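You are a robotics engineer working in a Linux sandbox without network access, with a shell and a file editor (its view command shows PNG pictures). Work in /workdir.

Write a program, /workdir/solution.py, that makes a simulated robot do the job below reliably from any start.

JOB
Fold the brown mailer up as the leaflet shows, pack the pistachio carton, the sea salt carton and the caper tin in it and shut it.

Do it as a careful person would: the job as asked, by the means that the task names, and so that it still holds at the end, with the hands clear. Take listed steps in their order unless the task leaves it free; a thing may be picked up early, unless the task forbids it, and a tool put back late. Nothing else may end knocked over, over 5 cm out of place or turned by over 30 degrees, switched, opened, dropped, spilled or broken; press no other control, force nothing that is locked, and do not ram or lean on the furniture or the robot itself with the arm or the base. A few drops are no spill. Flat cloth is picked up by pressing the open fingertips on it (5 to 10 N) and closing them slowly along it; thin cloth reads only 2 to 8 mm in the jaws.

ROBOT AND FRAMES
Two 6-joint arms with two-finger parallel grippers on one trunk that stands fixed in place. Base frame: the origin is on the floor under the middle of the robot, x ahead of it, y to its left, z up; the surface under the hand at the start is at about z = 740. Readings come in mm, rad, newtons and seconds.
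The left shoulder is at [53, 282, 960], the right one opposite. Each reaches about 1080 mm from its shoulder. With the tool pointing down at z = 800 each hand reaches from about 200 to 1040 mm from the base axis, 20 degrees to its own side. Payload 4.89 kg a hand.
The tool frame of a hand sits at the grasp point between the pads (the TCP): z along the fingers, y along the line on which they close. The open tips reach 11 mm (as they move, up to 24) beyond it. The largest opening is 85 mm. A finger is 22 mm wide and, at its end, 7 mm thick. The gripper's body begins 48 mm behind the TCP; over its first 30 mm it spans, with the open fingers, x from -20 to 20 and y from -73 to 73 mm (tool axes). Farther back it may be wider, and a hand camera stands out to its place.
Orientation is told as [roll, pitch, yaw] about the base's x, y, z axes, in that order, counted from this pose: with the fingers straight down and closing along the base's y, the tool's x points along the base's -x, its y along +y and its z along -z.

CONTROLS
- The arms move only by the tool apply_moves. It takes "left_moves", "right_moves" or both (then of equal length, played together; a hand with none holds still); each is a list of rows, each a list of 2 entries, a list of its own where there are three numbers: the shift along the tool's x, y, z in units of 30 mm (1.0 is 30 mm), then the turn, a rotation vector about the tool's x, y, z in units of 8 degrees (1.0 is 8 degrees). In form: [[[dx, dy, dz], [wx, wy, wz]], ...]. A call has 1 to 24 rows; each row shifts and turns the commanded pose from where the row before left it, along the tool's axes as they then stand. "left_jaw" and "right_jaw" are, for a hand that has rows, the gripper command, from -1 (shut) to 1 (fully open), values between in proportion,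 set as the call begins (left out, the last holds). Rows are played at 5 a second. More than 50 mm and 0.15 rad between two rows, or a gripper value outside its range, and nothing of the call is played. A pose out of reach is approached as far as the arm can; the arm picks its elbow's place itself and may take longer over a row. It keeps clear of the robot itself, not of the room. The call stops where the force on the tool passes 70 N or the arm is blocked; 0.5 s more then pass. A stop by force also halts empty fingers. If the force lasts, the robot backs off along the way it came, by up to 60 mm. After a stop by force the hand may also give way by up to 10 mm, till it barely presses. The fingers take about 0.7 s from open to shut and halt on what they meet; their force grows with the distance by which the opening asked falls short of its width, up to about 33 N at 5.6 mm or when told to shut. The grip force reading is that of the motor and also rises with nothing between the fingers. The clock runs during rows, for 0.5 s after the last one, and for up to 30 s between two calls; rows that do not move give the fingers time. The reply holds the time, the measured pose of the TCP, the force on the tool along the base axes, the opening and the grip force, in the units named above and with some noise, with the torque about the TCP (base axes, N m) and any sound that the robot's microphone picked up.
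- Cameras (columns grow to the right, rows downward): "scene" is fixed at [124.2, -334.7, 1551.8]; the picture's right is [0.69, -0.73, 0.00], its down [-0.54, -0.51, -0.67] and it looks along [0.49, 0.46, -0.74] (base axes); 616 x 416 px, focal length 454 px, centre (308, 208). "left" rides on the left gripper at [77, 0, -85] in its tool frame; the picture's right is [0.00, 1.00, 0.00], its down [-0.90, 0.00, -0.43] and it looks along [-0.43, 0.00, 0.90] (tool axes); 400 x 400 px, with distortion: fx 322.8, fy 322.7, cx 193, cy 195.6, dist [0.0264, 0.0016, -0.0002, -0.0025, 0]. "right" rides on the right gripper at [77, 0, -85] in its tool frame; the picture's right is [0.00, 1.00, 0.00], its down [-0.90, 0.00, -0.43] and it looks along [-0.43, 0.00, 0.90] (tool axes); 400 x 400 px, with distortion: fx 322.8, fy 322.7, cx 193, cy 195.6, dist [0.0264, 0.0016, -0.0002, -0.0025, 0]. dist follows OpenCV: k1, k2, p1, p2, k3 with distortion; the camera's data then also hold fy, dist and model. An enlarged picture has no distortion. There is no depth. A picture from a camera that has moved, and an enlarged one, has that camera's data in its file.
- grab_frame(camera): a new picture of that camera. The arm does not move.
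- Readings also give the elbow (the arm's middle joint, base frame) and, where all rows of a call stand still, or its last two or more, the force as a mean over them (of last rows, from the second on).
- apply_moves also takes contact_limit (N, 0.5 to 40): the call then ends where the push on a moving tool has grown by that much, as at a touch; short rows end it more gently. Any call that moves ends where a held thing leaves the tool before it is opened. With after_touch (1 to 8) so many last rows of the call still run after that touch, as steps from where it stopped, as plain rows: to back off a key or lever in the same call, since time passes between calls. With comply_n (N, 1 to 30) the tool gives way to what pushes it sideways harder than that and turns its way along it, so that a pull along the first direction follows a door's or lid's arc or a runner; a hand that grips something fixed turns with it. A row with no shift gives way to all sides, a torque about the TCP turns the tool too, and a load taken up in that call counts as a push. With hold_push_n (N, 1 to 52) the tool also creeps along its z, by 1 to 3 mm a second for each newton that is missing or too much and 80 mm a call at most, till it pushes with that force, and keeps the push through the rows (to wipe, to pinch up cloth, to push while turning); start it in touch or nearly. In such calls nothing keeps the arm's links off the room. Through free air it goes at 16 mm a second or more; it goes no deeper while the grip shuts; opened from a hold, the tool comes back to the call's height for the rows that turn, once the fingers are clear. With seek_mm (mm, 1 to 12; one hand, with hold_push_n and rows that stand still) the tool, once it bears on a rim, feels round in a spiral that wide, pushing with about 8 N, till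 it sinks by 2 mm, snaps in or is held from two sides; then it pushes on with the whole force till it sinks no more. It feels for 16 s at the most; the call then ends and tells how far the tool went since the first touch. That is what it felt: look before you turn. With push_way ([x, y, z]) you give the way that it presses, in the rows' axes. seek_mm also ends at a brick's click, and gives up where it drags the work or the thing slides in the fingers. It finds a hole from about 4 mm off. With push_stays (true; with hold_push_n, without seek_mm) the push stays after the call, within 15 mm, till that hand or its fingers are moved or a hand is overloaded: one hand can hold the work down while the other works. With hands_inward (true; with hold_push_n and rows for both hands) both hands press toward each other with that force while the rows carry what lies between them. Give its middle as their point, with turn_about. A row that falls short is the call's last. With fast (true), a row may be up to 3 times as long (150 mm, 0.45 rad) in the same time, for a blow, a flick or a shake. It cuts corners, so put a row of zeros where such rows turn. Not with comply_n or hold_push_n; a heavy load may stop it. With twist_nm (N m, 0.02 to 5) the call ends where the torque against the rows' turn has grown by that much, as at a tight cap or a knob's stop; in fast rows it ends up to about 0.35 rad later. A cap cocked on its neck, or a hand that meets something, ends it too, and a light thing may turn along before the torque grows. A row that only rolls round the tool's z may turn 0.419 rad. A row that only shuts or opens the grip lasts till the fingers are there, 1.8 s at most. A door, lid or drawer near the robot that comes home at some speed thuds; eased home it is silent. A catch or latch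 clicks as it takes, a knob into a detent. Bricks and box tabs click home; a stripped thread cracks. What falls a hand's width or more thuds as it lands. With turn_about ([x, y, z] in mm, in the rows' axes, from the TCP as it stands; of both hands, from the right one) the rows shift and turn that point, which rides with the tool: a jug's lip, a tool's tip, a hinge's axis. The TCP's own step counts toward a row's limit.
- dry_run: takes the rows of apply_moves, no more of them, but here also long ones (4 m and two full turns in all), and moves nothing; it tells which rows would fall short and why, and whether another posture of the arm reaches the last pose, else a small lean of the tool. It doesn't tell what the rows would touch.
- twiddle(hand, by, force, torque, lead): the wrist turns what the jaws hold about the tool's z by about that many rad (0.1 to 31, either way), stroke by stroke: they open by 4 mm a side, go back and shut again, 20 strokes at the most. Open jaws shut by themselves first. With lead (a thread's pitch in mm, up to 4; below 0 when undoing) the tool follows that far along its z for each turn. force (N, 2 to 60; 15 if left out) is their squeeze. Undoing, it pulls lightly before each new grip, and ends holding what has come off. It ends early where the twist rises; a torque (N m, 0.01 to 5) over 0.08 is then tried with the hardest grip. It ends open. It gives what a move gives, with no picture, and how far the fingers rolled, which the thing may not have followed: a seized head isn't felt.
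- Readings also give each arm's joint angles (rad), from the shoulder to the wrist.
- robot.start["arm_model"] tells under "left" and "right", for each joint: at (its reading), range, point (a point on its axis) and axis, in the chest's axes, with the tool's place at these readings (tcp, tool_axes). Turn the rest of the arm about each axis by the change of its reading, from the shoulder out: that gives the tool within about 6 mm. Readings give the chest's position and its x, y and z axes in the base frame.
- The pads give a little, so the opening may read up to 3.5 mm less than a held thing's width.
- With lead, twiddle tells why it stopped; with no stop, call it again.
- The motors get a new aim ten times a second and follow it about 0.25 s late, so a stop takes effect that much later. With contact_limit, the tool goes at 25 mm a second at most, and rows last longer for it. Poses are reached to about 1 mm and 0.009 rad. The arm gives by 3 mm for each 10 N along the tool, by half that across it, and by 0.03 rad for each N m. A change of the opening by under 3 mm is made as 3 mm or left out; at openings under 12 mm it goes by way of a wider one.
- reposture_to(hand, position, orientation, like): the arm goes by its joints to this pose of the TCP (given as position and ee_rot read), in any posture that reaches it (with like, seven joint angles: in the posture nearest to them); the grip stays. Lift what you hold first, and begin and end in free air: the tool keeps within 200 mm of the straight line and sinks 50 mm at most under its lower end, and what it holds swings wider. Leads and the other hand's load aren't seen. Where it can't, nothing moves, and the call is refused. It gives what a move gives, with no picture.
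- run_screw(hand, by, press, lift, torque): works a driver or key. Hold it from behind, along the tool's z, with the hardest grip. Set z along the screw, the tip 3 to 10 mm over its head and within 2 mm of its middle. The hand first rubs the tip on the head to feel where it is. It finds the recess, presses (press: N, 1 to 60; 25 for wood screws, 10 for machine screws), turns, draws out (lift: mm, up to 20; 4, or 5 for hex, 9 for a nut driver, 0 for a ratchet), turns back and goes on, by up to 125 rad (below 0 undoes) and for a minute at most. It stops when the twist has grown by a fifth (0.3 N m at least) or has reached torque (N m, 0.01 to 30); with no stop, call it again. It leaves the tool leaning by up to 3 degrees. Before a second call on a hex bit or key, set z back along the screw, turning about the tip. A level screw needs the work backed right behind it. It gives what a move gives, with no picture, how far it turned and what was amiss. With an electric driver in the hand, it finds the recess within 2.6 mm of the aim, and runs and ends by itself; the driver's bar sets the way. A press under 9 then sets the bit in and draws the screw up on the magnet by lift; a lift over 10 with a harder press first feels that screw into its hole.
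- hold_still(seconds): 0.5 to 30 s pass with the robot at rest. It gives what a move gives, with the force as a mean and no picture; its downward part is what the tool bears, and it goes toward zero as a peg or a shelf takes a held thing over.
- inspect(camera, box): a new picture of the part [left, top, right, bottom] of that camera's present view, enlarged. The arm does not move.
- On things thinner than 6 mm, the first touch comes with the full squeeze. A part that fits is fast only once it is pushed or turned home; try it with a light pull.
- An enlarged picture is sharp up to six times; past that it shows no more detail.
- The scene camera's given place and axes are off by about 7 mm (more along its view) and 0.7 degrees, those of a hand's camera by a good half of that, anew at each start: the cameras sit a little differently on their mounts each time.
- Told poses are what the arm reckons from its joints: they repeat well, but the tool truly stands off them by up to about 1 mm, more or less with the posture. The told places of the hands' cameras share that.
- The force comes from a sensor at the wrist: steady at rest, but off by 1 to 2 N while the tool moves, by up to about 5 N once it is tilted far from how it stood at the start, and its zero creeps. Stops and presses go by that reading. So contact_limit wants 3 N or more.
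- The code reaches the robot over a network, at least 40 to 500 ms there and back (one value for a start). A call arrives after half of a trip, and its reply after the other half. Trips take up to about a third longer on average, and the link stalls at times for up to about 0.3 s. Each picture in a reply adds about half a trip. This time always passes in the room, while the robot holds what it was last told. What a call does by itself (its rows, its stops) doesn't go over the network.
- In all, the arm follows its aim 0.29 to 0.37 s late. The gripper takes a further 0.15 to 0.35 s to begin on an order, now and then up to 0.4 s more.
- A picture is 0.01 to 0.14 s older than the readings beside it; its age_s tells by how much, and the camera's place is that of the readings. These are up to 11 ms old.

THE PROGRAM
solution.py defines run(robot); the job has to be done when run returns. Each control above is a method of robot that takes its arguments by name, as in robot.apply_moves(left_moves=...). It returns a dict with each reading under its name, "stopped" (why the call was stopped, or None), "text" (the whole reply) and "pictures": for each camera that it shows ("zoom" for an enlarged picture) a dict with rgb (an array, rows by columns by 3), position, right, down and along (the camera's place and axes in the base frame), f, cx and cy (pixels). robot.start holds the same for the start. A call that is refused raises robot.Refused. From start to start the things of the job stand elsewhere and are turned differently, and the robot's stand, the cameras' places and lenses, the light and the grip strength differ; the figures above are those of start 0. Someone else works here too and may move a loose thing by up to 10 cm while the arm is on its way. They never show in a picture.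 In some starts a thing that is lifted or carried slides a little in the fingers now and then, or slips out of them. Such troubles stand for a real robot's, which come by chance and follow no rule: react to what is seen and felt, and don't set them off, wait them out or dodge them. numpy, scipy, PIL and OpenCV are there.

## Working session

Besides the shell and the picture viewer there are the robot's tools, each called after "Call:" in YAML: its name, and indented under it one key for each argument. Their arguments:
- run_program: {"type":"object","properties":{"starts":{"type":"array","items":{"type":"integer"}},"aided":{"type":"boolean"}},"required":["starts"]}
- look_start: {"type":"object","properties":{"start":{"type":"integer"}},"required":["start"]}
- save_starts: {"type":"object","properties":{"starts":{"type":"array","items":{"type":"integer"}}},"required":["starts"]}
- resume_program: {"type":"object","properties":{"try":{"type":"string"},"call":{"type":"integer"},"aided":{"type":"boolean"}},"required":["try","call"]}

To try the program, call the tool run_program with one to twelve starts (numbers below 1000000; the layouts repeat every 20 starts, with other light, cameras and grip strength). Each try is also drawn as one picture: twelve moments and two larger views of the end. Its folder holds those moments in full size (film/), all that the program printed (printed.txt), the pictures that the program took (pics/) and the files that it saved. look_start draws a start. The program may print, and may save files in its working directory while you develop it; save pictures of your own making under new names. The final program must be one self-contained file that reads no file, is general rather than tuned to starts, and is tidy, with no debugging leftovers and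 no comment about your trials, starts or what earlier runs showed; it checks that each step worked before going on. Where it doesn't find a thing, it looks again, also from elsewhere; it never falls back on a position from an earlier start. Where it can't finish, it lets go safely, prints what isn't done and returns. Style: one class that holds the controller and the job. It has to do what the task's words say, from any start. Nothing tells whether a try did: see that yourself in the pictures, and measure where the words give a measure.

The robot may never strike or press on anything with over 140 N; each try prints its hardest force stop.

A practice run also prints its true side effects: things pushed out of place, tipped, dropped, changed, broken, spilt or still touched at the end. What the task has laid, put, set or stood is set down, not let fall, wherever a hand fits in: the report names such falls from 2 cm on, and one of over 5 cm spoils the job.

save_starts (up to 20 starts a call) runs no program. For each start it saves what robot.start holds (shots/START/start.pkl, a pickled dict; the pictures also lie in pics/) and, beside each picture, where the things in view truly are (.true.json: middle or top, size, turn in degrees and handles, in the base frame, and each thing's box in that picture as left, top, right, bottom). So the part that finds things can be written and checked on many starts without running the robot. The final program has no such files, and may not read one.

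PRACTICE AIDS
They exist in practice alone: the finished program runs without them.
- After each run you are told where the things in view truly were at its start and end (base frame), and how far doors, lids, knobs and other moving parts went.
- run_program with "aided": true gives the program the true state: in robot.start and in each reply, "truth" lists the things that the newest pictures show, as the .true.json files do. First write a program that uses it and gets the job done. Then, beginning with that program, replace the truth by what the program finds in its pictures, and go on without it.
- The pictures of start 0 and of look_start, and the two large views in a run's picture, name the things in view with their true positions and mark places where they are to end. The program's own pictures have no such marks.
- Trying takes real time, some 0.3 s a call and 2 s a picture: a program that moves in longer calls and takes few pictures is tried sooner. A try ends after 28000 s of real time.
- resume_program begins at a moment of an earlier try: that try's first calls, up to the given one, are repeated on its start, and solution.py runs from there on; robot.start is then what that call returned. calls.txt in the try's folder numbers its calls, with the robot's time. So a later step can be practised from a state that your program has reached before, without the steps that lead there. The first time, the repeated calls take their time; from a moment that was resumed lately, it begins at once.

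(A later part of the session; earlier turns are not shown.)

```bash
cd /workdir && sed -n 1,420p dev/act.py
```

```text
    def lookout(self, x, y, spin=90, height=325):
        """Pictures from both hands, held high on either side of a spot."""
        frame = shift(np.clip(x, 450, 590), np.clip(y, -100, 370), TABLE) @ turn(z=-90)
        goals = {hand: self.pose((side * 140, 0, height), spin=side * spin, gap=85, frame=frame) for hand, side in SIDE.items()}
        with suppress(RuntimeError):
            self.move(goals, dict.fromkeys(HANDS, 85), pause=1)
        return [self.view(hand) for hand in HANDS]

    def find_blank(self):
        """Finds the flat blank, and from several views of it how the hands' cameras truly sit."""
        self.mailer = self.search("mailer", [self.view(*item) for item in self.robot.start["pictures"].items()], self.mailer)
        for spot in (carry(self.frame, (0, 40, 0))[:2], (500, 250), (500, -50)):
            views = self.lookout(*spot)
            self.mailer = self.search("mailer", views, self.mailer)
            x, y, _ = carry(self.frame, (0, 30, 0))
            views += self.lookout(x, y, 90, 170) + self.lookout(x - 40, y, 0, 260)
            self.mailer, share = self.refine("mailer", views, self.mailer, {"x": 20, "y": 20, "yaw": 10}, calibrate=True)
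            if share > 0.8:
                return
        raise RuntimeError("the flat mailer was not found")

    def survey(self, worked=()):
        """Measures from above where the mailer lies and how it is folded; `worked` creases may be far off."""
        slack = {name: 3 + 0.06 * abs(self.mailer[name]) for name in self.parts["mailer"]
                 if name in worked or not name.endswith(("floor", "wall top", "inner wall"))}
        slack.update(x=15, y=15, yaw=8)

        def fit(values):
            for name in worked:
                trials = [{**values, name: angle} for angle in (values[name], *range(-30, 121, 6))]
                values = max(trials, key=lambda trial: self.overlap("mailer", views, trial, 2)
                             - abs(trial[name] - self.mailer[name]))
            return self.refine("mailer", views, values, slack)

        for ahead, aside in ((10, 0), (-50, -70), (60, 70)):
            views = self.lookout(self.mailer["x"] + ahead, self.mailer["y"] + aside)
            values, share = fit(self.mailer)
            if share < 0.8:
                values, share = max((values, share), fit(self.search("mailer", views, self.mailer)), key=lambda pair: pair[1])
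            if share > 0.6:
                self.mailer = values
                return views
        raise RuntimeError("the mailer was lost from sight")

    def glance(self):
        """Makes sure, from where the hands are, that the mailer has not been moved."""
        views = [self.view(hand) for hand in HANDS]
        values, share = self.refine("mailer", views, self.mailer, {"x": 5, "y": 5, "yaw": 3})
        if self.wary and (share < 0.5 or self.distance(values, self.mailer) > 4):
            raise RuntimeError("the mailer is no longer where it was")

    @staticmethod
    def distance(a, b):
        """How far apart two places are, a degree counting as 2 mm."""
        return np.linalg.norm((a["x"] - b["x"], a["y"] - b["y"], 2 * wrap(a["yaw"] - b["yaw"])))

    def approach(self, goals, gaps, height=95):
        """Comes down to poses at the mailer, with a last look from `height`."""
        self.travel({hand: self.raised(goal, height) for hand, goal in goals.items()}, gaps)
        self.glance()
        self.move(goals, speed=25)

    # ---------------------------------------------------------------- shifting the mailer

    def plan_slide(self, station):
        """A pair of opposite notches, and the blank's way toward a station as far as the arms can follow them.

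        The blank is shifted to the free strip between robot and leaflet, and is turned there.
        """
        def turned(yaw, lane):
            x, y = np.concatenate(self.rims("mailer", {**self.mailer, "x": 0, "y": 0, "yaw": yaw}))[:, 0, :2].T
            return shift(max(675 - x.max(), 190 - x.min(), 382), lane - y.mean(), TABLE) @ turn(z=yaw)

        def room(corners, frame):
            left, right = (carry(frame, (*corner, 0))[:2] for corner in corners)
            bearing = np.degrees(np.arctan2(*(left - right)[::-1]))
            return min(3 * (70 - abs(wrap(bearing - 100))), left[0] - 240, right[0] - 240,
                       np.hypot(*left - ARM_BASE["left"]) - 320, np.hypot(*right - ARM_BASE["left"]) - 285,
                       290 - abs(np.hypot(*right - ARM_BASE["right"]) - 610))

        swing = wrap(station["yaw"] - self.mailer["yaw"])
        yaws = self.mailer["yaw"] + np.linspace(0, swing, int(abs(swing) / 4) + 1)[:-2]
        pairs = [((side * 160.2, -65.2), (-side * x, y)) for side in (-1, 1) for x, y in ((160.2, 65.2), (87.7, 252))]
        pairs += [pair[::-1] for pair in pairs]
        plans = []
        for lane in (355, 325, 295):
            way = [turned(yaw, lane) for yaw in yaws] + [self.place(station)]
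            way[:1] = [shift(*(way[0] - self.frame)[:2, 3] * share) @ self.frame for share in np.linspace(0, 0.9, 10)] + way[:1]
            rooms = np.array([[room(corners, frame) for frame in way] for corners in pairs])
            tightest = min(rooms.max(0).min(), 5)
            for corners, count in zip(pairs, np.sum(np.minimum.accumulate(rooms, 1) >= tightest - 8, 1)):
                plans.append((tightest + count / 2 + lane / 60, corners, way[:count]))
        return max(plans, key=lambda plan: plan[0])[1:]

    def slide_blank(self, station):
        """Leads the flat blank between two fingers that stand on the table in opposite notches."""
        corners, way = self.plan_slide(station)

        def finger(hand, corner, frame, z, play):
            spin = 90 * round(({"left": -130, "right": -10}[hand] - heading(way[len(way) // 2])) / 90)
            half = np.array((7, 11) if spin % 180 == 0 else (11, 7))
            return self.pose((*(corner + (half + play) * np.sign(corner)), z), spin=spin, frame=frame)

        def fingers(frames, z, play):
            return {hand: np.squeeze([finger(hand, corner, frame, z, play) for frame in frames])
                    for hand, corner in zip(HANDS, corners)}

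        self.move(fingers(way[:1], 150, 6), dict.fromkeys(HANDS, 0))
        self.approach(fingers(way[:1], 8, 6), {})
        self.move(fingers(way[:1], -2.5, 6), speed=5)
        self.move(fingers(way, -2.5, 1.5), speed=25)
        self.mailer.update(zip(PLACE, (*way[-1][:2, 3], heading(way[-1]))))
        self.move(fingers(way[-1:], 0, 8))

    def slide_box(self, station):
        """Takes the mailer by its front wall and slides it to a station."""
        def grip(frame, z):
            return self.pose((35, -64, z), spin=90, frame=frame)

        self.approach({"right": grip(self.frame, 38), "left": self.aside("left")}, {"right": 45}, 125)
        self.pinch_card("right")
        d, w = step_between(self.frame, self.place(station))
        self.move({"right": [grip(self.frame @ shift(*d * share) @ turn(*w * share), 38) for share in np.linspace(0.1, 1, 10)]})
        self.mailer.update(station)
        self.let_go("right", 45)

    def aside(self, hand):
        """A pose from which an idle hand watches the mailer."""
        frame = shift(max(self.mailer["x"], 480), self.mailer["y"], TABLE) @ turn(z=-90)
        return self.pose((SIDE[hand] * 240, -10, 300), (SIDE[hand] * 15, 0), SIDE[hand] * 90, 85, frame=frame)

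    # ---------------------------------------------------------------- folding the box

    def hover(self, x, y, lean=(0, 0), spin=0):
        return self.touch((x, y, CARD + 4), (0, 0, 1), lean, spin)

    def pin(self, hand, newtons):
        """Presses the card down with fingers that hover 4 mm over it."""
        self.move({hand: shift(z=-4 - 0.4 * newtons) @ self.aim[hand]}, speed=5)

    def pry_start(self, frame, reach, gap, spin):
        return self.pose((0, -reach - 20, 8), (0, 0), spin, gap, frame=frame)

    def pry(self, hand, frame, hinge, length, angle, gap, spin, push, lean=38):
        """Gets both fingers under a flap that opens toward -Y of `frame` and stands at `angle`.

        If it lies flat, one finger lifts its edge by friction, and the other, still on the table, takes it over.
        """
        half, edge, lift = gap / 2 + 3, -hinge - length * cos(angle), 10
        push += (0, 1.2, -0.8, 2.4)[self.retries % 4]

        def finger(which, y, z, roll, yaw):
            return self.pose((which * half, y, z), (roll, 0), spin, gap, yaw, (which * half, 11, 0), frame)

        def under(height, depth, tilt, roll, yaw, more):
            point = (-half, -hinge - np.sqrt(length ** 2 - height ** 2) + more, height)
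            return self.pose(point, (roll, -tilt), spin, gap, yaw, (-half, 11, depth), frame)

        if length * sin(angle) < 16:
            roll, inset = -np.degrees((lift - 1) / (2 * half)), edge + push + lift ** 2 / (2 * length)
            self.move({hand: finger(1, edge - 7, 3, 1.5, 4)}, pause=2)
            unloaded = self.force(hand)[2]
            self.move({hand: finger(1, edge - 7, -2, 1.5, 4)}, speed=3, pause=2)
            top = np.clip(0.4 * (self.force(hand)[2] - unloaded) - 2, -2, 2)
            self.move({hand: finger(1, edge + push, top - 1.2, 1.5, 4)}, speed=4, pause=1)
            self.move({hand: [finger(1, inset, top + lift, roll, 4), finger(1, inset, top + lift, roll, 0),
                              finger(-1, inset, top + 1, roll, -4)]}, speed=3, swing=2)
            self.move({hand: [under(14, 9, 12, roll * 0.6, -4, push), under(23, 10, 28, 0, -3, push * 0.7)]}, speed=6, swing=4)
        else:
            self.move({hand: [under(20, 20, lean, 0, 0, -35), under(20, 20, lean, 0, 0, -10)]}, speed=10)
        self.move({hand: under(32, 15, lean, 0, 0, 0)}, speed=6, swing=4)

    def wall_push(self, frame, hinge, angle, radius, lean, gap, spin):
        """Pose in which both fingertips bear on the outside of a wall that opens toward -Y of `frame`."""
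        point = (0, -hinge - radius * cos(angle) - CARD / 2 * sin(angle),
                 radius * sin(angle) + CARD / 2 * (1 - cos(angle)))
        return self.pose(point, (0, -lean), spin, gap, at=(0, 11, 0), frame=frame)

    def overfold(self, hand, frame, spin, start, leans):
        """Presses a wall far over and holds it there, so that it springs back to upright."""
        def push(angle):
            radius, lean = np.interp(angle, (130, 155), (53, 51)), np.interp(angle, (95, 150), leans)
            return self.wall_push(frame, 64, angle, radius, lean, 85, spin)

        self.move({hand: [push(a) for a in np.r_[start:141:10, 146, 151, 155]]})
        self.wait(25)
        self.move({hand: [push(a) for a in range(145, 64, -10)]})

    def fold_front_wall(self):
        frame = self.frame
        self.approach({"right": self.pry_start(frame, 132.3, 85, 0), "left": self.hover(20, 35, (0, 25))},
                      {"right": 85, "left": 0})
        self.pin("left", 45)
        self.pry("right", frame, 64, 68.3, self.mailer["front wall"], 85, 0, 4.0)
        self.overfold("right", frame, 0, 40, (38, 25))

    def fold_back_wall(self):
        """Lifts wall and lid together by the far edge, then goes down behind them to fold the wall's crease."""
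        frame = self.frame @ turn(z=180)
        self.approach({"left": self.pry_start(frame, 318.5, 85, 180), "right": self.hover(160, 0, (36, 0))},
                      {"left": 85, "right": 0})
        self.pin("right", 35)
        self.pry("left", frame, 64, 254.5, self.mailer["back wall"], 85, 180, 2.0, 35)
        way = [self.pose((0, -64 - 254 * cos(a), 254 * sin(a)), (0, -35), 180, 85, at=(0, 11, 18), frame=frame)
               for a in range(10, 56, 3)]
        way += [self.wall_push(frame, 64, a, 232, np.interp(a, (70, 100), (35, 55)), 85, 180) for a in range(60, 105, 4)]
        self.move({"left": way})
        self.move({"left": [self.wall_push(frame, 64, 95, radius, 55, 85, 180) for radius in (232, 53)]}, speed=20)
        self.overfold("left", frame, 180, 100, (55, 18))
        self.move({"left": [self.wall_push(frame, 64, 70, 80, 55, 85, 180), self.wall_push(frame, 64, 74, 290, 35, 85, 180)]})

    def fold_ears(self, hand):
        """Sweeps both ears of a side far in, so that they spring back to square."""
        side, other = SIDE[hand], OTHER[hand]

        def push(end, angle):
            z = np.interp(angle, (10, 80, 160), (13, 20, 15))
            point = np.array([side * (99.9 + 47 * cos(angle)), end * (64.6 - 47 * sin(angle)), z])
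            normal = np.array([side * sin(angle), end * cos(angle), 0])
            marks = (0, 45, 90, 160)
            outward, behind = ((48, 46, 35, 15), (8, -3, -15, -22)) if end > 0 else ((20, 28, 36, 16), (15, 9, 2, -12))
            lean = (side * np.interp(angle, marks, outward), end * np.interp(angle, marks, behind))
            return self.touch(point + normal * CARD / 2, normal, lean)

        self.approach({other: self.pose((-side * 195, 0, CARD + 4), spin=-side * 90, gap=85),
                       hand: self.pose((side * 220, -20, 110), (side * 35, 0))}, {other: 85, hand: 0})
        self.pin(other, 40)
        for end in (1, -1):
            beside = [self.pose((side * 190, end * y, 35), (side * (46 if end > 0 else 20), 0)) for y in (30, 120)]
            self.move({hand: beside + [push(end, a) for a in range(-45, 166, 15)]})
            self.move({hand: [push(end, a) for a in range(150, 59, -15)] + [self.pose((side * 170, 0, 60), (side * 35, 0))]})

    def raise_side(self, hand):
        side, other = SIDE[hand], OTHER[hand]
        frame = self.frame @ turn(z=side * 90)
        self.approach({hand: self.pry_start(frame, 248, 62, 0), other: self.hover(0, -12, (-side * 15, 0), -side * 90)},
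                      {hand: 62, other: 0}, 115)
        self.pin(other, 40)
        self.pry(hand, frame, 103.3, 144.7, self.mailer[hand + " outer wall"], 62, 0, 2.5)
        way = [self.pose((0, -103.3 - 144.7 * cos(a), 144.7 * sin(a)), (0, -38), 0, 62, at=(0, 11, 20), frame=frame)
               for a in range(20, 51, 6)]
        way += [self.wall_push(frame, 103.3, a, np.interp(a, (56, 86), (120, 58)), 38, 62, 0) for a in range(56, 93, 6)]
        self.move({hand: way})
        self.move({hand: way[:-9:-1] + [self.pose((0, -260, 60), (0, -38), 0, 62, frame=frame)]})

    def roll_side(self, hand):
        """One finger rolls the inner wall over the ears while the other backs the outer wall; then the tabs go home."""
        side, other = SIDE[hand], OTHER[hand]

        def finger(which, x, z, lean, gap=50):
            return self.pose((side * x, 0, z), (side * lean, 0), gap=gap, at=(side * which * gap / 2, 0, 0))

        self.approach({hand: finger(-1, 255, 65, 50), other: self.hover(-side * 10, -6, (-side * 32, 0), -side * 90)},
                      {hand: 50, other: 0}, 115)
        self.pin(other, 30)
        self.move({hand: [finger(-1, 103.3 + 120 * cos(a) + 5 * sin(a), 120 * sin(a), 50) for a in range(36, 91, 9)]})
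        marks = ((122, 82, 50), (107, 76, 50), (106, 70, 35), (106, 62, 15), (106, 50, 3), (106, 30, 0))
        if self.move({hand: [finger(1, *mark) for mark in marks]}, speed=5, limit=30):
            raise RuntimeError("the inner wall jams")
        self.pinching.add(hand)
        for gap, z in ((34, 26), (22, 22), (12, 20)):
            self.move({hand: finger(1, 104.6, z, 0, gap)}, {hand: gap}, pause=1)
        self.move({hand: finger(1, 104.6, 20, 0, 9)}, {hand: 0}, pause=3)
        self.let_go(hand, 30)
        self.move({hand: self.pose((side * 99, -5, 90), gap=30)})
        self.move({hand: self.pose((side * 99, -5, 84))}, {hand: 0}, pause=2)
        for z in (62, 58):
            self.move({hand: self.pose((side * 99, -5, z))}, speed=3, pause=2)
            if "click" in self.state["text"]:
                break
        self.move({hand: [self.pose((side * 99, -5, 80)), self.pose((side * 110, -25, 90))]}, speed=10)

    # ---------------------------------------------------------------- packing

    def spot_good(self, name, views, z=None):
        """Seeks a good in pictures, first where it was last seen; tells whether it was found."""
        slack = {"x": 15, "y": 15, "yaw": 15, **({"z": 5} if z is None else {})}
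        last = {**self.goods.get(name, dict.fromkeys(PLACE, 0.0)), "z": BOARD / 2 if z is None else z}
        values, share = self.refine(name, views, last, slack)
        if share < 0.75:
            values, share = self.refine(name, views, self.search(name, views, last), slack)
        if share > 0.6:
            self.goods[name] = values
        return share > 0.6

    def find_good(self, name):
        """Looks for a good from one place after another; returns the picture that showed it."""
        spots = [(500, -190), (640, -250), (440, -290), (470, 0), (620, -50)]
        if name in self.goods:
            spots.insert(0, (np.clip(self.goods[name]["x"] - 30, 450, 640), np.clip(self.goods[name]["y"], -290, 50)))
        for x, y in spots:
            self.move({"left": self.aside("left"),
                       "right": self.pose((0, 0, 310), (0, 12), gap=85, frame=shift(x, y, TABLE) @ turn(z=-90))},
                      {"right": 85}, pause=1)
            view = self.view("right")
            if self.spot_good(name, [view]):
                return view
        raise RuntimeError(f"the {name} was not found")

    def in_box(self, name):
        """Where a good lies in the mailer's frame."""
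        return np.linalg.solve(self.frame, self.place(self.goods[name]))

    def plan_grip(self, name):
        """The hand, heading and lean with which a good can be reached."""
        (across, along, _), _, leans = GOODS[name]
        good = self.goods[name]
        yaws = range(0, 360, 30) if across == along else (good["yaw"], good["yaw"] + 180)
        for hand, lean, yaw in product(HANDS[::-1], leans, sorted(yaws, key=lambda yaw: abs(wrap(yaw + 90)))):
            grip = self.grip(name, self.place({**good, "yaw": yaw}), lean)
            if hand == "left":
                self.move({"right": self.pose((0, 0, 320), frame=shift(640, -480, TABLE) @ turn(z=-90))})
            if self.reaches(hand, [self.raised(grip, 320), shift(z=100) @ grip, shift(-4, 4 * -SIDE[hand]) @ grip]):
                return hand, yaw, lean
        raise RuntimeError(f"the {name} is out of reach")

    def grip(self, name, place, lean):
        return self.pose((0, 0, 3.5 + 11 * sin(lean)), (0, -lean), gap=GOODS[name][0][0], frame=place)

    def pick(self, name):
        """Grips a good and lifts it; returns the good's pose in the tool's frame."""
        across, along, _ = GOODS[name][0]
        self.find_good(name)
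        for _ in range(4):
            before, (hand, yaw, lean) = self.goods[name], self.plan_grip(name)
            self.travel({hand: shift(z=60) @ self.grip(name, self.place({**before, "yaw": yaw}), lean)}, {hand: 85})
            if not self.spot_good(name, [self.view(hand)]):
                raise RuntimeError(f"the {name} is no longer where it was")
            good = self.goods[name]
            good["yaw"] = yaw + (0 if across == along else wrap(good["yaw"] - yaw, 180))
            if self.distance(good, {**before, "yaw": yaw}) < 15:
                break
        good["z"] = BOARD if good["z"] > BOARD / 2 else 0.0
        grip = self.grip(name, self.place(good), lean)
        self.move({hand: shift(z=25) @ grip}, {hand: min(across + 24, 85)}, speed=15)
        if self.move({hand: grip}, speed=3, limit=5):
            if self.aim[hand][2, 3] > grip[2, 3] + 7:
                raise RuntimeError(f"the fingers met something at the {name}")
            self.move({hand: shift(z=2) @ self.aim[hand]})
        self.pinch(hand, across - 4)
        self.load = hand
        held = np.linalg.solve(self.aim[hand], self.place(good))
        self.move({hand: shift(z=32) @ self.aim[hand]}, speed=12)
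        return held

    def pack(self, name):
        (across, _, _), spot, _ = GOODS[name]
        held = self.pick(name)
        hand = self.load

        def holding(x, y, z):
            return self.frame @ shift(spot[0] + x, spot[1] + y, CARD + z) @ np.linalg.inv(held)

        beside = [holding(240, -70, 38), holding(240, -70, 90)]
        self.move({hand: beside + [holding(0, -45, 90), holding(0, 0, 80)]}, speed=30)
        self.glance()
        hanging = self.measured(hand) @ held
        self.goods[name] = dict(zip(PLACE, (*hanging[:2, 3], heading(hanging))), z=hanging[2, 3] - TABLE)
        values, share = self.refine(name, [self.view(hand)], self.goods[name], {"x": 5, "y": 5})
        if share > 0.5:
            held = np.linalg.solve(self.measured(hand), self.place(values))
        if not self.move({hand: [holding(0, 0, 75), holding(0, 0, 26)]}, speed=5, limit=5):
            self.move({hand: holding(0, 0, -2)}, speed=2, limit=4)
        if (self.aim[hand] @ held)[2, 3] > TABLE + 35:
            raise RuntimeError(f"the {name} does not go in")
        self.load = None
        self.let_go(hand, across + 6)
        self.move({hand: shift(z=30) @ self.aim[hand]}, speed=12)
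        self.move({hand: [holding(0, 0, 70), holding(0, -50, 100)]}, speed=20)

    def shove(self, name):
        """Pushes a good on to the left wall, where the open gripper cannot set it; the left hand backs the wall."""
        def brace(x, z):
            return self.pose((x, 0, z), (-50, 0), -90, 85, at=(11, 0, 0))

        lying, half = self.in_box(name), np.array(GOODS[name][0][:2]) / 2
        start, y = lying[0, 3] + abs(lying[0, :2]) @ half + 18, np.clip(lying[1, 3], -15, 15)
        push = [self.pose((x, y, z), (0, -10)) for x, z in ((start, 30), (start, 12), (-27, 12), (-10, 12), (-10, 75))]
        self.approach({"left": brace(-180, 100), "right": self.pose((10, -45, 100), (0, -10))}, {"left": 85, "right": 0})
        self.move({"left": [brace(-125, 58), brace(-107, 58)], "right": [shift(z=45) @ push[0], push[0]]}, speed=15)
        self.move({"right": push[1:3]}, speed=4, limit=8)
        self.move({"right": push[3:] + [self.pose((10, -45, 100), (0, -10))], "left": [brace(-125, 58), brace(-180, 100)]}, speed=15)

    # ---------------------------------------------------------------- shutting

    def fold_wing(self, hand):
        """Sweeps a wing in with one finger, then squeezes it against the lid with both."""
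        side, other = SIDE[hand], OTHER[hand]

        def hold(z):
            return self.pose((-side * 0.36 * (z - 45), -65.5, z), (-side * 20, 0), -side * 90)

        def push(angle, gap, radius=45):
            point = (side * (91.8 + radius * cos(angle) + 9 * sin(angle)),
                     68 - radius * sin(angle) + gap / 2 + np.interp(angle, (0, 135), (10, -2)), 120)
            return self.pose(point, (side * 50, 0), side * 90, gap)

        self.approach({other: hold(95), hand: push(30, 0, 120)}, {other: 36, hand: 0})
        self.move({other: hold(45)}, speed=20)
        self.pinch_card(other)
        self.move({hand: [push(-10, 0, 100), push(-25, 0)]})
        self.move({hand: [push(a, 0) for a in range(-15, 61, 15)]}, speed=8)
        self.move({hand: push(40, 0)})
        self.move({hand: push(30, 64)}, {hand: 64}, speed=10)
        self.move({hand: [push(a, 64) for a in range(45, 136, 15)]}, speed=8)
        self.move({}, {hand: 12}, pause=5 + 15 * min(self.retries, 1))
        self.let_go(hand, 64)
        self.move({hand: [push(a, 64) for a in (120, 100, 80, 60)] + [push(40, 64, 110)]}, speed=15)
        self.let_go(other, 36)

    @staticmethod
    def tuck(angle, fold):
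        """Frame on the tuck flap's crease, z along the flap and y toward its outside, with the lid at `angle`."""
        return shift(0, 66.4, 69.3) @ turn(x=angle) @ shift(z=124.5) @ turn(x=fold)

    def backing(self):
        """The way of the left fingers to the outside of the back wall."""
        return [self.touch(point, (0, 1, 0), (-55, 14)) for point in ((-220, 95, 110), (-25, 95, 45), (-25, 68, 45))]

    def back_up(self, right, gap):
```

```bash
cd /workdir && sed -n 420,545p dev/act.py; cat dev/aid.py dev/job.py dev/mk.py dev/loc.py dev/lg.py; cat dev/out.sh dev/all.sh
```

```text
    def back_up(self, right, gap):
        """Sets the left fingers behind the back wall, and the right hand at a pose."""
        way = self.backing()
        self.approach({"left": way[0], "right": right}, {"left": 0, "right": gap})
        self.move({"left": way[1]})
        self.move({"left": way[2]}, speed=8)

    def fold_tuck(self):
        def grip(fold, out=0):
            frame = self.frame @ self.tuck(-2, fold)
            return self.pose((-25, 0, 38), (25, 0), 90, frame=frame) @ shift(z=-out)

        start = np.clip(self.mailer["tuck flap"], 0, 30)
        self.back_up(grip(start, 70), 60)
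        self.move({"right": grip(start)})
        self.pinch_card("right")
        self.move({"right": [grip(a) for a in np.linspace(start, 80 + 5 * min(self.retries, 2), 17)]})
        self.move({"right": [grip(a) for a in range(75, 34, -5)]})
        self.let_go("right", 62)
        self.move({"right": grip(35, 60), "left": self.backing()[::-1]})

    def shut(self):
        """Leads the tuck flap, between open fingers, in behind the front wall, and presses the lid down."""
        def straddle(angle, fold, radius, lean):
            point = carry(self.tuck(angle, fold), (-25, CARD / 2, radius))
            corner = np.interp(angle + fold - lean, (70, 110), (7, 0))
            return self.pose(point, (12, -lean), 90, 62, at=(11, -31 - corner, 0))

        self.back_up(straddle(-2, 15, 75, 0), 62)
        unloaded = self.force("right")
        marks = [(0, 25, 50, 0), (4, 55, 50, 0), (9, 85, 50, 0), (20, 94, 50, 0), (30, 102, 50, 0), (45, 110, 48, 5),
                 (58, 112, 42, 11), (69, 108, 32, 7)]
        for a, b in zip(marks, marks[1:]):
            touched = self.move({"right": [straddle(*mark) for mark in np.linspace(a, b, 5)]}, speed=5, limit=14)
            if touched or np.linalg.norm(self.force("right") - unloaded) > 18:
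                raise RuntimeError("the lid jams")
        for y, z, lean in ((-56, 78, 2), (-60, 78, -5), (-61, 77, -8), (-61, 76, -10), (-61, 75, -13)):
            press = self.pose((-25, y, z), (12, -lean), 90, 62, at=(11, -31, 0))
            if self.move({"right": press}, speed=3, swing=1.5, pause=1, limit=30):
                break
        self.move({"right": self.raised(self.aim["right"], 160)}, speed=15)
        self.move({"left": self.backing()[::-1]})

    # ---------------------------------------------------------------- the job

    def attempt(self, action, *arguments, creases=None):
        """Does an action, clears the hands and looks at the result; `creases` tells the angles it should leave."""
        creases, finished = creases or {}, True
        try:
            action(*arguments)
            self.mailer.update(creases)
        except (RuntimeError, self.robot.Refused) as why:
            print(f"Broke off {action.__name__.replace('_', ' ')}: {why}")
            finished = False
        self.withdraw()
        believed = self.mailer
        views = self.survey(creases)
        self.wary = finished or self.distance(believed, self.mailer) > 3
        return views

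    def bring(self, station):
        """Sees to it that the mailer lies at a station."""
        station = dict(zip(PLACE, station), z=0.0)
        for _ in range(8):
            if self.distance(self.mailer, station) < 20:
                return
            self.attempt(self.slide_box if self.mailer["front wall"] > 70 else self.slide_blank, station)
        raise RuntimeError("the mailer could not be moved into place")

    def fold(self, station, creases, leeway, action, *arguments):
        """Repeats an action until its creases stay folded to within `leeway` of their angles."""
        for self.retries in range(6):
            self.bring(station)
            self.attempt(action, *arguments, creases=creases)
            if all(self.mailer[name] > angle - leeway for name, angle in creases.items()):
                return
        raise RuntimeError(f"the {' and '.join(creases)} would not stay folded")

    def fold_box(self):
        self.find_blank()
        self.fold(WALL_STATION, {"front wall": 89}, 7, self.fold_front_wall)
        self.fold(WALL_STATION, {"back wall": 89}, 7, self.fold_back_wall)
        for hand in HANDS[::-1]:
            self.fold(SIDE_STATION, {f"{hand} back ear": 85, f"{hand} front ear": 85}, 25, self.fold_ears, hand)
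        for hand in HANDS:
            self.fold(SIDE_STATION, {f"{hand} outer wall": 44}, 12, self.raise_side, hand)
        for hand in HANDS[::-1]:
            creases = {f"{hand} {part}": 90 for part in ("outer wall", "wall top", "inner wall")}
            self.fold(SIDE_STATION, creases, 10, self.roll_side, hand)

    def packed(self, name, views):
        return self.spot_good(name, views, CARD) and np.all(abs(self.in_box(name)[:2, 3]) < (80, 50))

    def pack_goods(self):
        for name in GOODS:
            for _ in range(6):
                self.bring(LID_STATION)
                if self.packed(name, self.attempt(self.pack, name)):
                    break
            else:
                raise RuntimeError(f"the {name} could not be put in")
            for _ in range(3 if name == "pistachio carton" else 0):
                if self.packed(name, self.attempt(self.shove, name)) and self.in_box(name)[0, 3] < -54:
                    break

    def close_lid(self):
        for hand in HANDS[::-1]:
            self.fold(LID_STATION, {f"{hand} lid wing": 93}, 10, self.fold_wing, hand)
        self.fold(LID_STATION, {"tuck flap": 35}, 15, self.fold_tuck)
        self.fold(LID_STATION, {"lid": 90, "tuck flap": 90}, 8, self.shut)

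    def work(self):
        stages = {"folding the box": self.fold_box, "packing the goods": self.pack_goods, "shutting the lid": self.close_lid}
        for done, stage in enumerate(stages.values()):
            try:
                stage()
            except (RuntimeError, self.robot.Refused) as why:
                with suppress(self.robot.Refused):
                    self.withdraw()
                print(f"Not done: {', '.join(list(stages)[done:])} ({why}).")
                return
        print("The mailer is folded, packed and shut.")


def run(robot):
    MailerPacker(robot).work()

import pickle; KEPT={}; RESUME=None
np.set_printoptions(precision=1,suppress=True,linewidth=200)
PIV={'back wall':(0,64),'front wall':(0,-64),'left outer wall':(-103.3,0),'right outer wall':(103.3,0)}
FLAT={'back wall':(0,98),'lid':(0,194.5),'front wall':(0,-98),'tuck flap':(0,287.3)}; ROOT={'lid':'back wall','tuck flap':'back wall'}
for sn,sg in(('left',-1),('right',1)):
    for n,(x,y,r) in {'back ear':(128.7,96.8,'back wall'),'front ear':(128.7,-96.8,'front wall'),'outer wall':(137.4,0,0),'wall top':(174.8,0,0),'inner wall':(211.6,0,0),'lid wing':(117.3,195.3,'back wall')}.items():
        FLAT[sn+' '+n]=(sg*x,y); ROOT[sn+' '+n]=r or sn+' outer wall'
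AB=lambda n:''.join(w[0] for w in n.split()) if ' ' in n else n
class Spy:
    def __init__(s,r): s.r=r; s.start=r.start; s.Refused=r.Refused; s.n=0; s.cur={}; s.all={}; s.log=[]; s.upd(r.start,'start',{})
    def upd(s,r,n,k):
        if r.get('truth'): s.cur={t['name'].replace('brown mailer','').strip():t for t in r['truth']}
        s.all.update(s.cur)
        import inspect; where=[f'{f.function}:{f.lineno}' for f in inspect.stack(0)[2:7]]
        s.log.append(dict(n=s.n,call=n,where=where,camera=k.get('camera'),state={a:b for a,b in r.items() if a not in('pictures','truth','arm_model')},truth=dict(s.cur)))
        for ln in r['text'].split('\n'):
            if any(k in ln for k in('out of reach','sound','heard','stopped','click')) and n!='dry_run' and 'left the tool' not in ln: print('  !!',s.n,ln[:100])
        return r
    def __getattr__(s,n):
        def f(**k): s.n+=1; return s.upd(getattr(s.r,n)(**k),n,k)
        return f
class Noted(MailerPacker):
    old={}; looks=[]
    def dump(s):
        KEPT[s.robot.n]=pickle.dumps({k:v for k,v in s.__dict__.items() if k not in('robot','state','parts')}); pickle.dump(KEPT,open('kept.pkl','wb'))
        pickle.dump((s.robot.log,s.looks),open('log.pkl','wb'))
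    def mark(s,kind,*a): s.looks.append((kind,s.robot.n,a,pickle.dumps({k:v for k,v in s.__dict__.items() if k not in('robot','state','parts')})))
    def survey(s,*a): s.mark('survey',*a); return super().survey(*a)
    def glance(s,*a): s.mark('glance',*a); return super().glance(*a)
    def find_blank(s): super().find_blank(); s.note('found')
    def attempt(s,action,*a,**k):
        try: return super().attempt(action,*a,**k)
        finally: s.note(action.__name__+''.join('_'+x[:4] for x in a if isinstance(x,str)))
    def note(s,tag):
        c={}
        for l in s.robot.log[-2:]: c.update(l['truth'])
        o=''; m=s.mailer
        if '' in c:
            t=(*c['']['centre'][:2],c['']['yaw']); e=[wrap(m[k]-v) for k,v in zip(PLACE,t)]
            if np.abs(np.subtract(t,s.old.get('',0))).max()>2: o+=' M=%.0f,%.0f,%.0f'%t; s.old['']=t
            if np.abs(e).max()>1.8: o+=' OFF(%.1f,%.1f,%.1f)'%tuple(e)
            for n,t in sorted(c.items()):
                if 'now' in t and abs(t['now']-s.old.get(n,0))>3.5: o+=f" {AB(n)}={t['now']:.0f}"+(f"(saw {m[n]:.0f})" if abs(m[n]-t['now'])>4 else ''); s.old[n]=t['now']
                if n in GOODS:
                    if n in s.old and np.abs(np.subtract(t['centre'],s.old[n])).max()>6: o+=' %s@%.0f,%.0f,%.0f/%.0f'%(AB(n),*carry(np.linalg.inv(s.frame),t['centre']),wrap(t['yaw']-m['yaw'],180))
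                    s.old[n]=t['centre']
        else:
            for n,v in m.items():
                if abs(v-s.old.get(n,0))>5: o+=f' {AB(n)}~{v:.0f}'; s.old[n]=v
        s.dump(); print(f"#{s.robot.n} t={s.state['time_s']:.0f} {tag}{o}")
def run(robot):
    p=Noted(Spy(robot))
    if RESUME: p.robot.n=RESUME[0]; p.__dict__.update(pickle.loads(RESUME[1]))
    try: job(p)
    except Exception:
        import traceback; t=traceback.format_exc(); print("enough" if "enough" in t else t[-600:])
    p.dump(); print(' '*3000)
def job(p):
    note=p.note; seen={}
    def limited(tag):
        note(tag); seen[tag]=seen.get(tag,0)+1
        if seen[tag]>=(6 if 'slide' in tag else 3): raise ValueError('enough')
    Noted.note=lambda s,tag:limited(tag)
    p.work()
"""python3 dev/mk.py [final | JOB [RUN CALL]]: builds dev/main.py and solution.py (final, or with the logging harness and a noted call's state)"""
import sys,pickle,glob
R=lambda *ns:''.join(open(f'/workdir/dev/{n}.py').read() for n in ns)
s=R('head','ctl','see','act'); open('/workdir/dev/main.py','w').write(s)
if len(sys.argv)>1:
    if sys.argv[1]!='final': s+=R('aid',sys.argv[1])
    if len(sys.argv)>2:
        K=pickle.load(open(glob.glob(f'/workdir/runs/{sys.argv[2]}/kept.pkl')[0],'rb')); n=int(sys.argv[3]); s+=f'\nRESUME=({n},{K[n]!r})\n'
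    open('/workdir/solution.py','w').write(s)
import sys,os,pickle,json,glob,numpy as np
os.system('python3 /workdir/dev/mk.py') if not os.environ.get('NOMK') else 0
sys.path.insert(0,'/workdir/dev'); np.set_printoptions(precision=1,suppress=True,linewidth=200)
from sim import Sim
import main; from main import *
cv2.setNumThreads(1)
AB=lambda n:''.join(w[0] for w in n.split()) if ' ' in n else n
class L(MailerPacker):
    stop=None; tag='x'; count=0
    def true(s):
        M,a,g=s.robot.truth(); return {**a,'x':M[0,3],'y':M[1,3],'yaw':heading(M)}
    def attempt(s,action,*a,**k):
        name=action.__name__+''.join('_'+x[:4] for x in a if isinstance(x,str)); s.keep(f'{s.tag}_{name}')
        if name==s.stop: raise SystemExit
        try: return super().attempt(action,*a,**k)
        finally:
            s.robot.report(name); T=s.true(); e=' '.join(f'{AB(n)}{wrap(s.mailer[n]-v):+.0f}' for n,v in T.items() if abs(wrap(s.mailer[n]-v))>(1.2 if n in PLACE else 5))
            if e: print('      vision off:',e)
    def keep(s,n): pickle.dump((s.robot.save(),{k:v for k,v in s.__dict__.items() if k not in('robot','state','parts','stop','tag')}),open(f'/workdir/tmp/st/{n}.pkl','wb'))
def layout(i):
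    T={t['name']:t for f in glob.glob(f'/workdir/shots/{i}/**/*.true.json',recursive=True) for t in (lambda j:j if isinstance(j,list) else j['things'])(json.load(open(f)))}
    P=lambda n:(*T[n]['centre'][:2],T[n]['yaw'])
    return dict(mp=P('brown mailer'),board=P('red parts board' if 'red parts board' in T else 'sea salt carton'),leaf=P('mailer leaflet') if 'mailer leaflet' in T else (max(900,P('brown mailer')[0]+450),290,-90))
def make(i,n=None,**k):
    r=Sim(**{**layout(i),**k}); p=L(r); p.tag=str(i)
    if n: b,d=pickle.load(open(f'/workdir/tmp/st/{i}_{n}.pkl','rb')); r.load(b); p.__dict__.update(d); p.state=r.start; r.near={}; r.touch={}; p.tag='x'
    return r,p
if __name__=='__main__':
    for i in sys.argv[1].split(','):
        r,p=make(int(i)); p.stop=(sys.argv+[None])[2]; print('== layout',i)
        try: p.work()
        except SystemExit: pass
"""python3 dev/lg.py RUN FROM TO [crease abbreviations]"""
import sys,pickle,numpy as np,glob
L,_=pickle.load(open(glob.glob(f'/workdir/runs/{sys.argv[1]}/log.pkl')[0],'rb')); AB=lambda n:''.join(w[0] for w in n.split()) if ' ' in n else n
S=lambda v:','.join(f'{x:.0f}' for x in v); M=None
for l in L:
    M=l['truth'].get('',M)
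    if int(sys.argv[2])<=l['n']<=int(sys.argv[3]) and l['call'] in('apply_moves','hold_still'):
        s=l['state']; a=np.radians(M['yaw']); R=np.array([[np.cos(a),-np.sin(a),0],[np.sin(a),np.cos(a),0],[0,0,1]]); o=np.r_[M['centre'][:2],740]
        w=[x for x in l['where'] if x.split(':')[0] not in('move','play')][0]
        print(l['n'],w,'M',S([*M['centre'],M['yaw'],M['tilt']]),*[f"{h[0].upper()} {S((s[h+'_position']-o)@R)} F {S(s[h+'_wrist_force']@R)} g{s[h+'_finger_gap']:.0f}" for h in('left','right')],*[f"{AB(n)}={t['now']:.0f}" if 'now' in t else f"{AB(n)}@{S((t['centre']-o)@R)}/{t.get('tilt')}" for n,t in sorted(l['truth'].items()) if AB(n) in sys.argv[4:]],'STOP '+s['stopped'][:60] if s['stopped'] else '')
cd /workdir; N=${1:-$(ls runs | tail -1 | cut -c1-3)}; for R in runs/${N}*; do echo "== $R"; grep -v '^ *$' $R/printed.txt | grep -v -E "${2:-^zzz}" | sed 's/the force on the tool //; s/: stopped in row.*//; s/ (the readings.*//; s/changed by as much.*/touch/; s/, approached as far as the arm can//; s/ t=[0-9]*//' | cut -c1-150 | tr '\n' ';' | tr -s ' '; echo; done
cd /workdir; export OMP_NUM_THREADS=1; python3 dev/mk.py; export NOMK=1; (python3 dev/loc.py $1 $3 > tmp/l1.txt 2>&1 & python3 dev/loc.py $2 $3 > tmp/l2.txt 2>&1; wait); cat tmp/l1.txt tmp/l2.txt | sed 's/741.3 *-\?0\. *-\?0\.//' | grep -v 'vision off: [a-z]*e[+-][0-9]$'
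```

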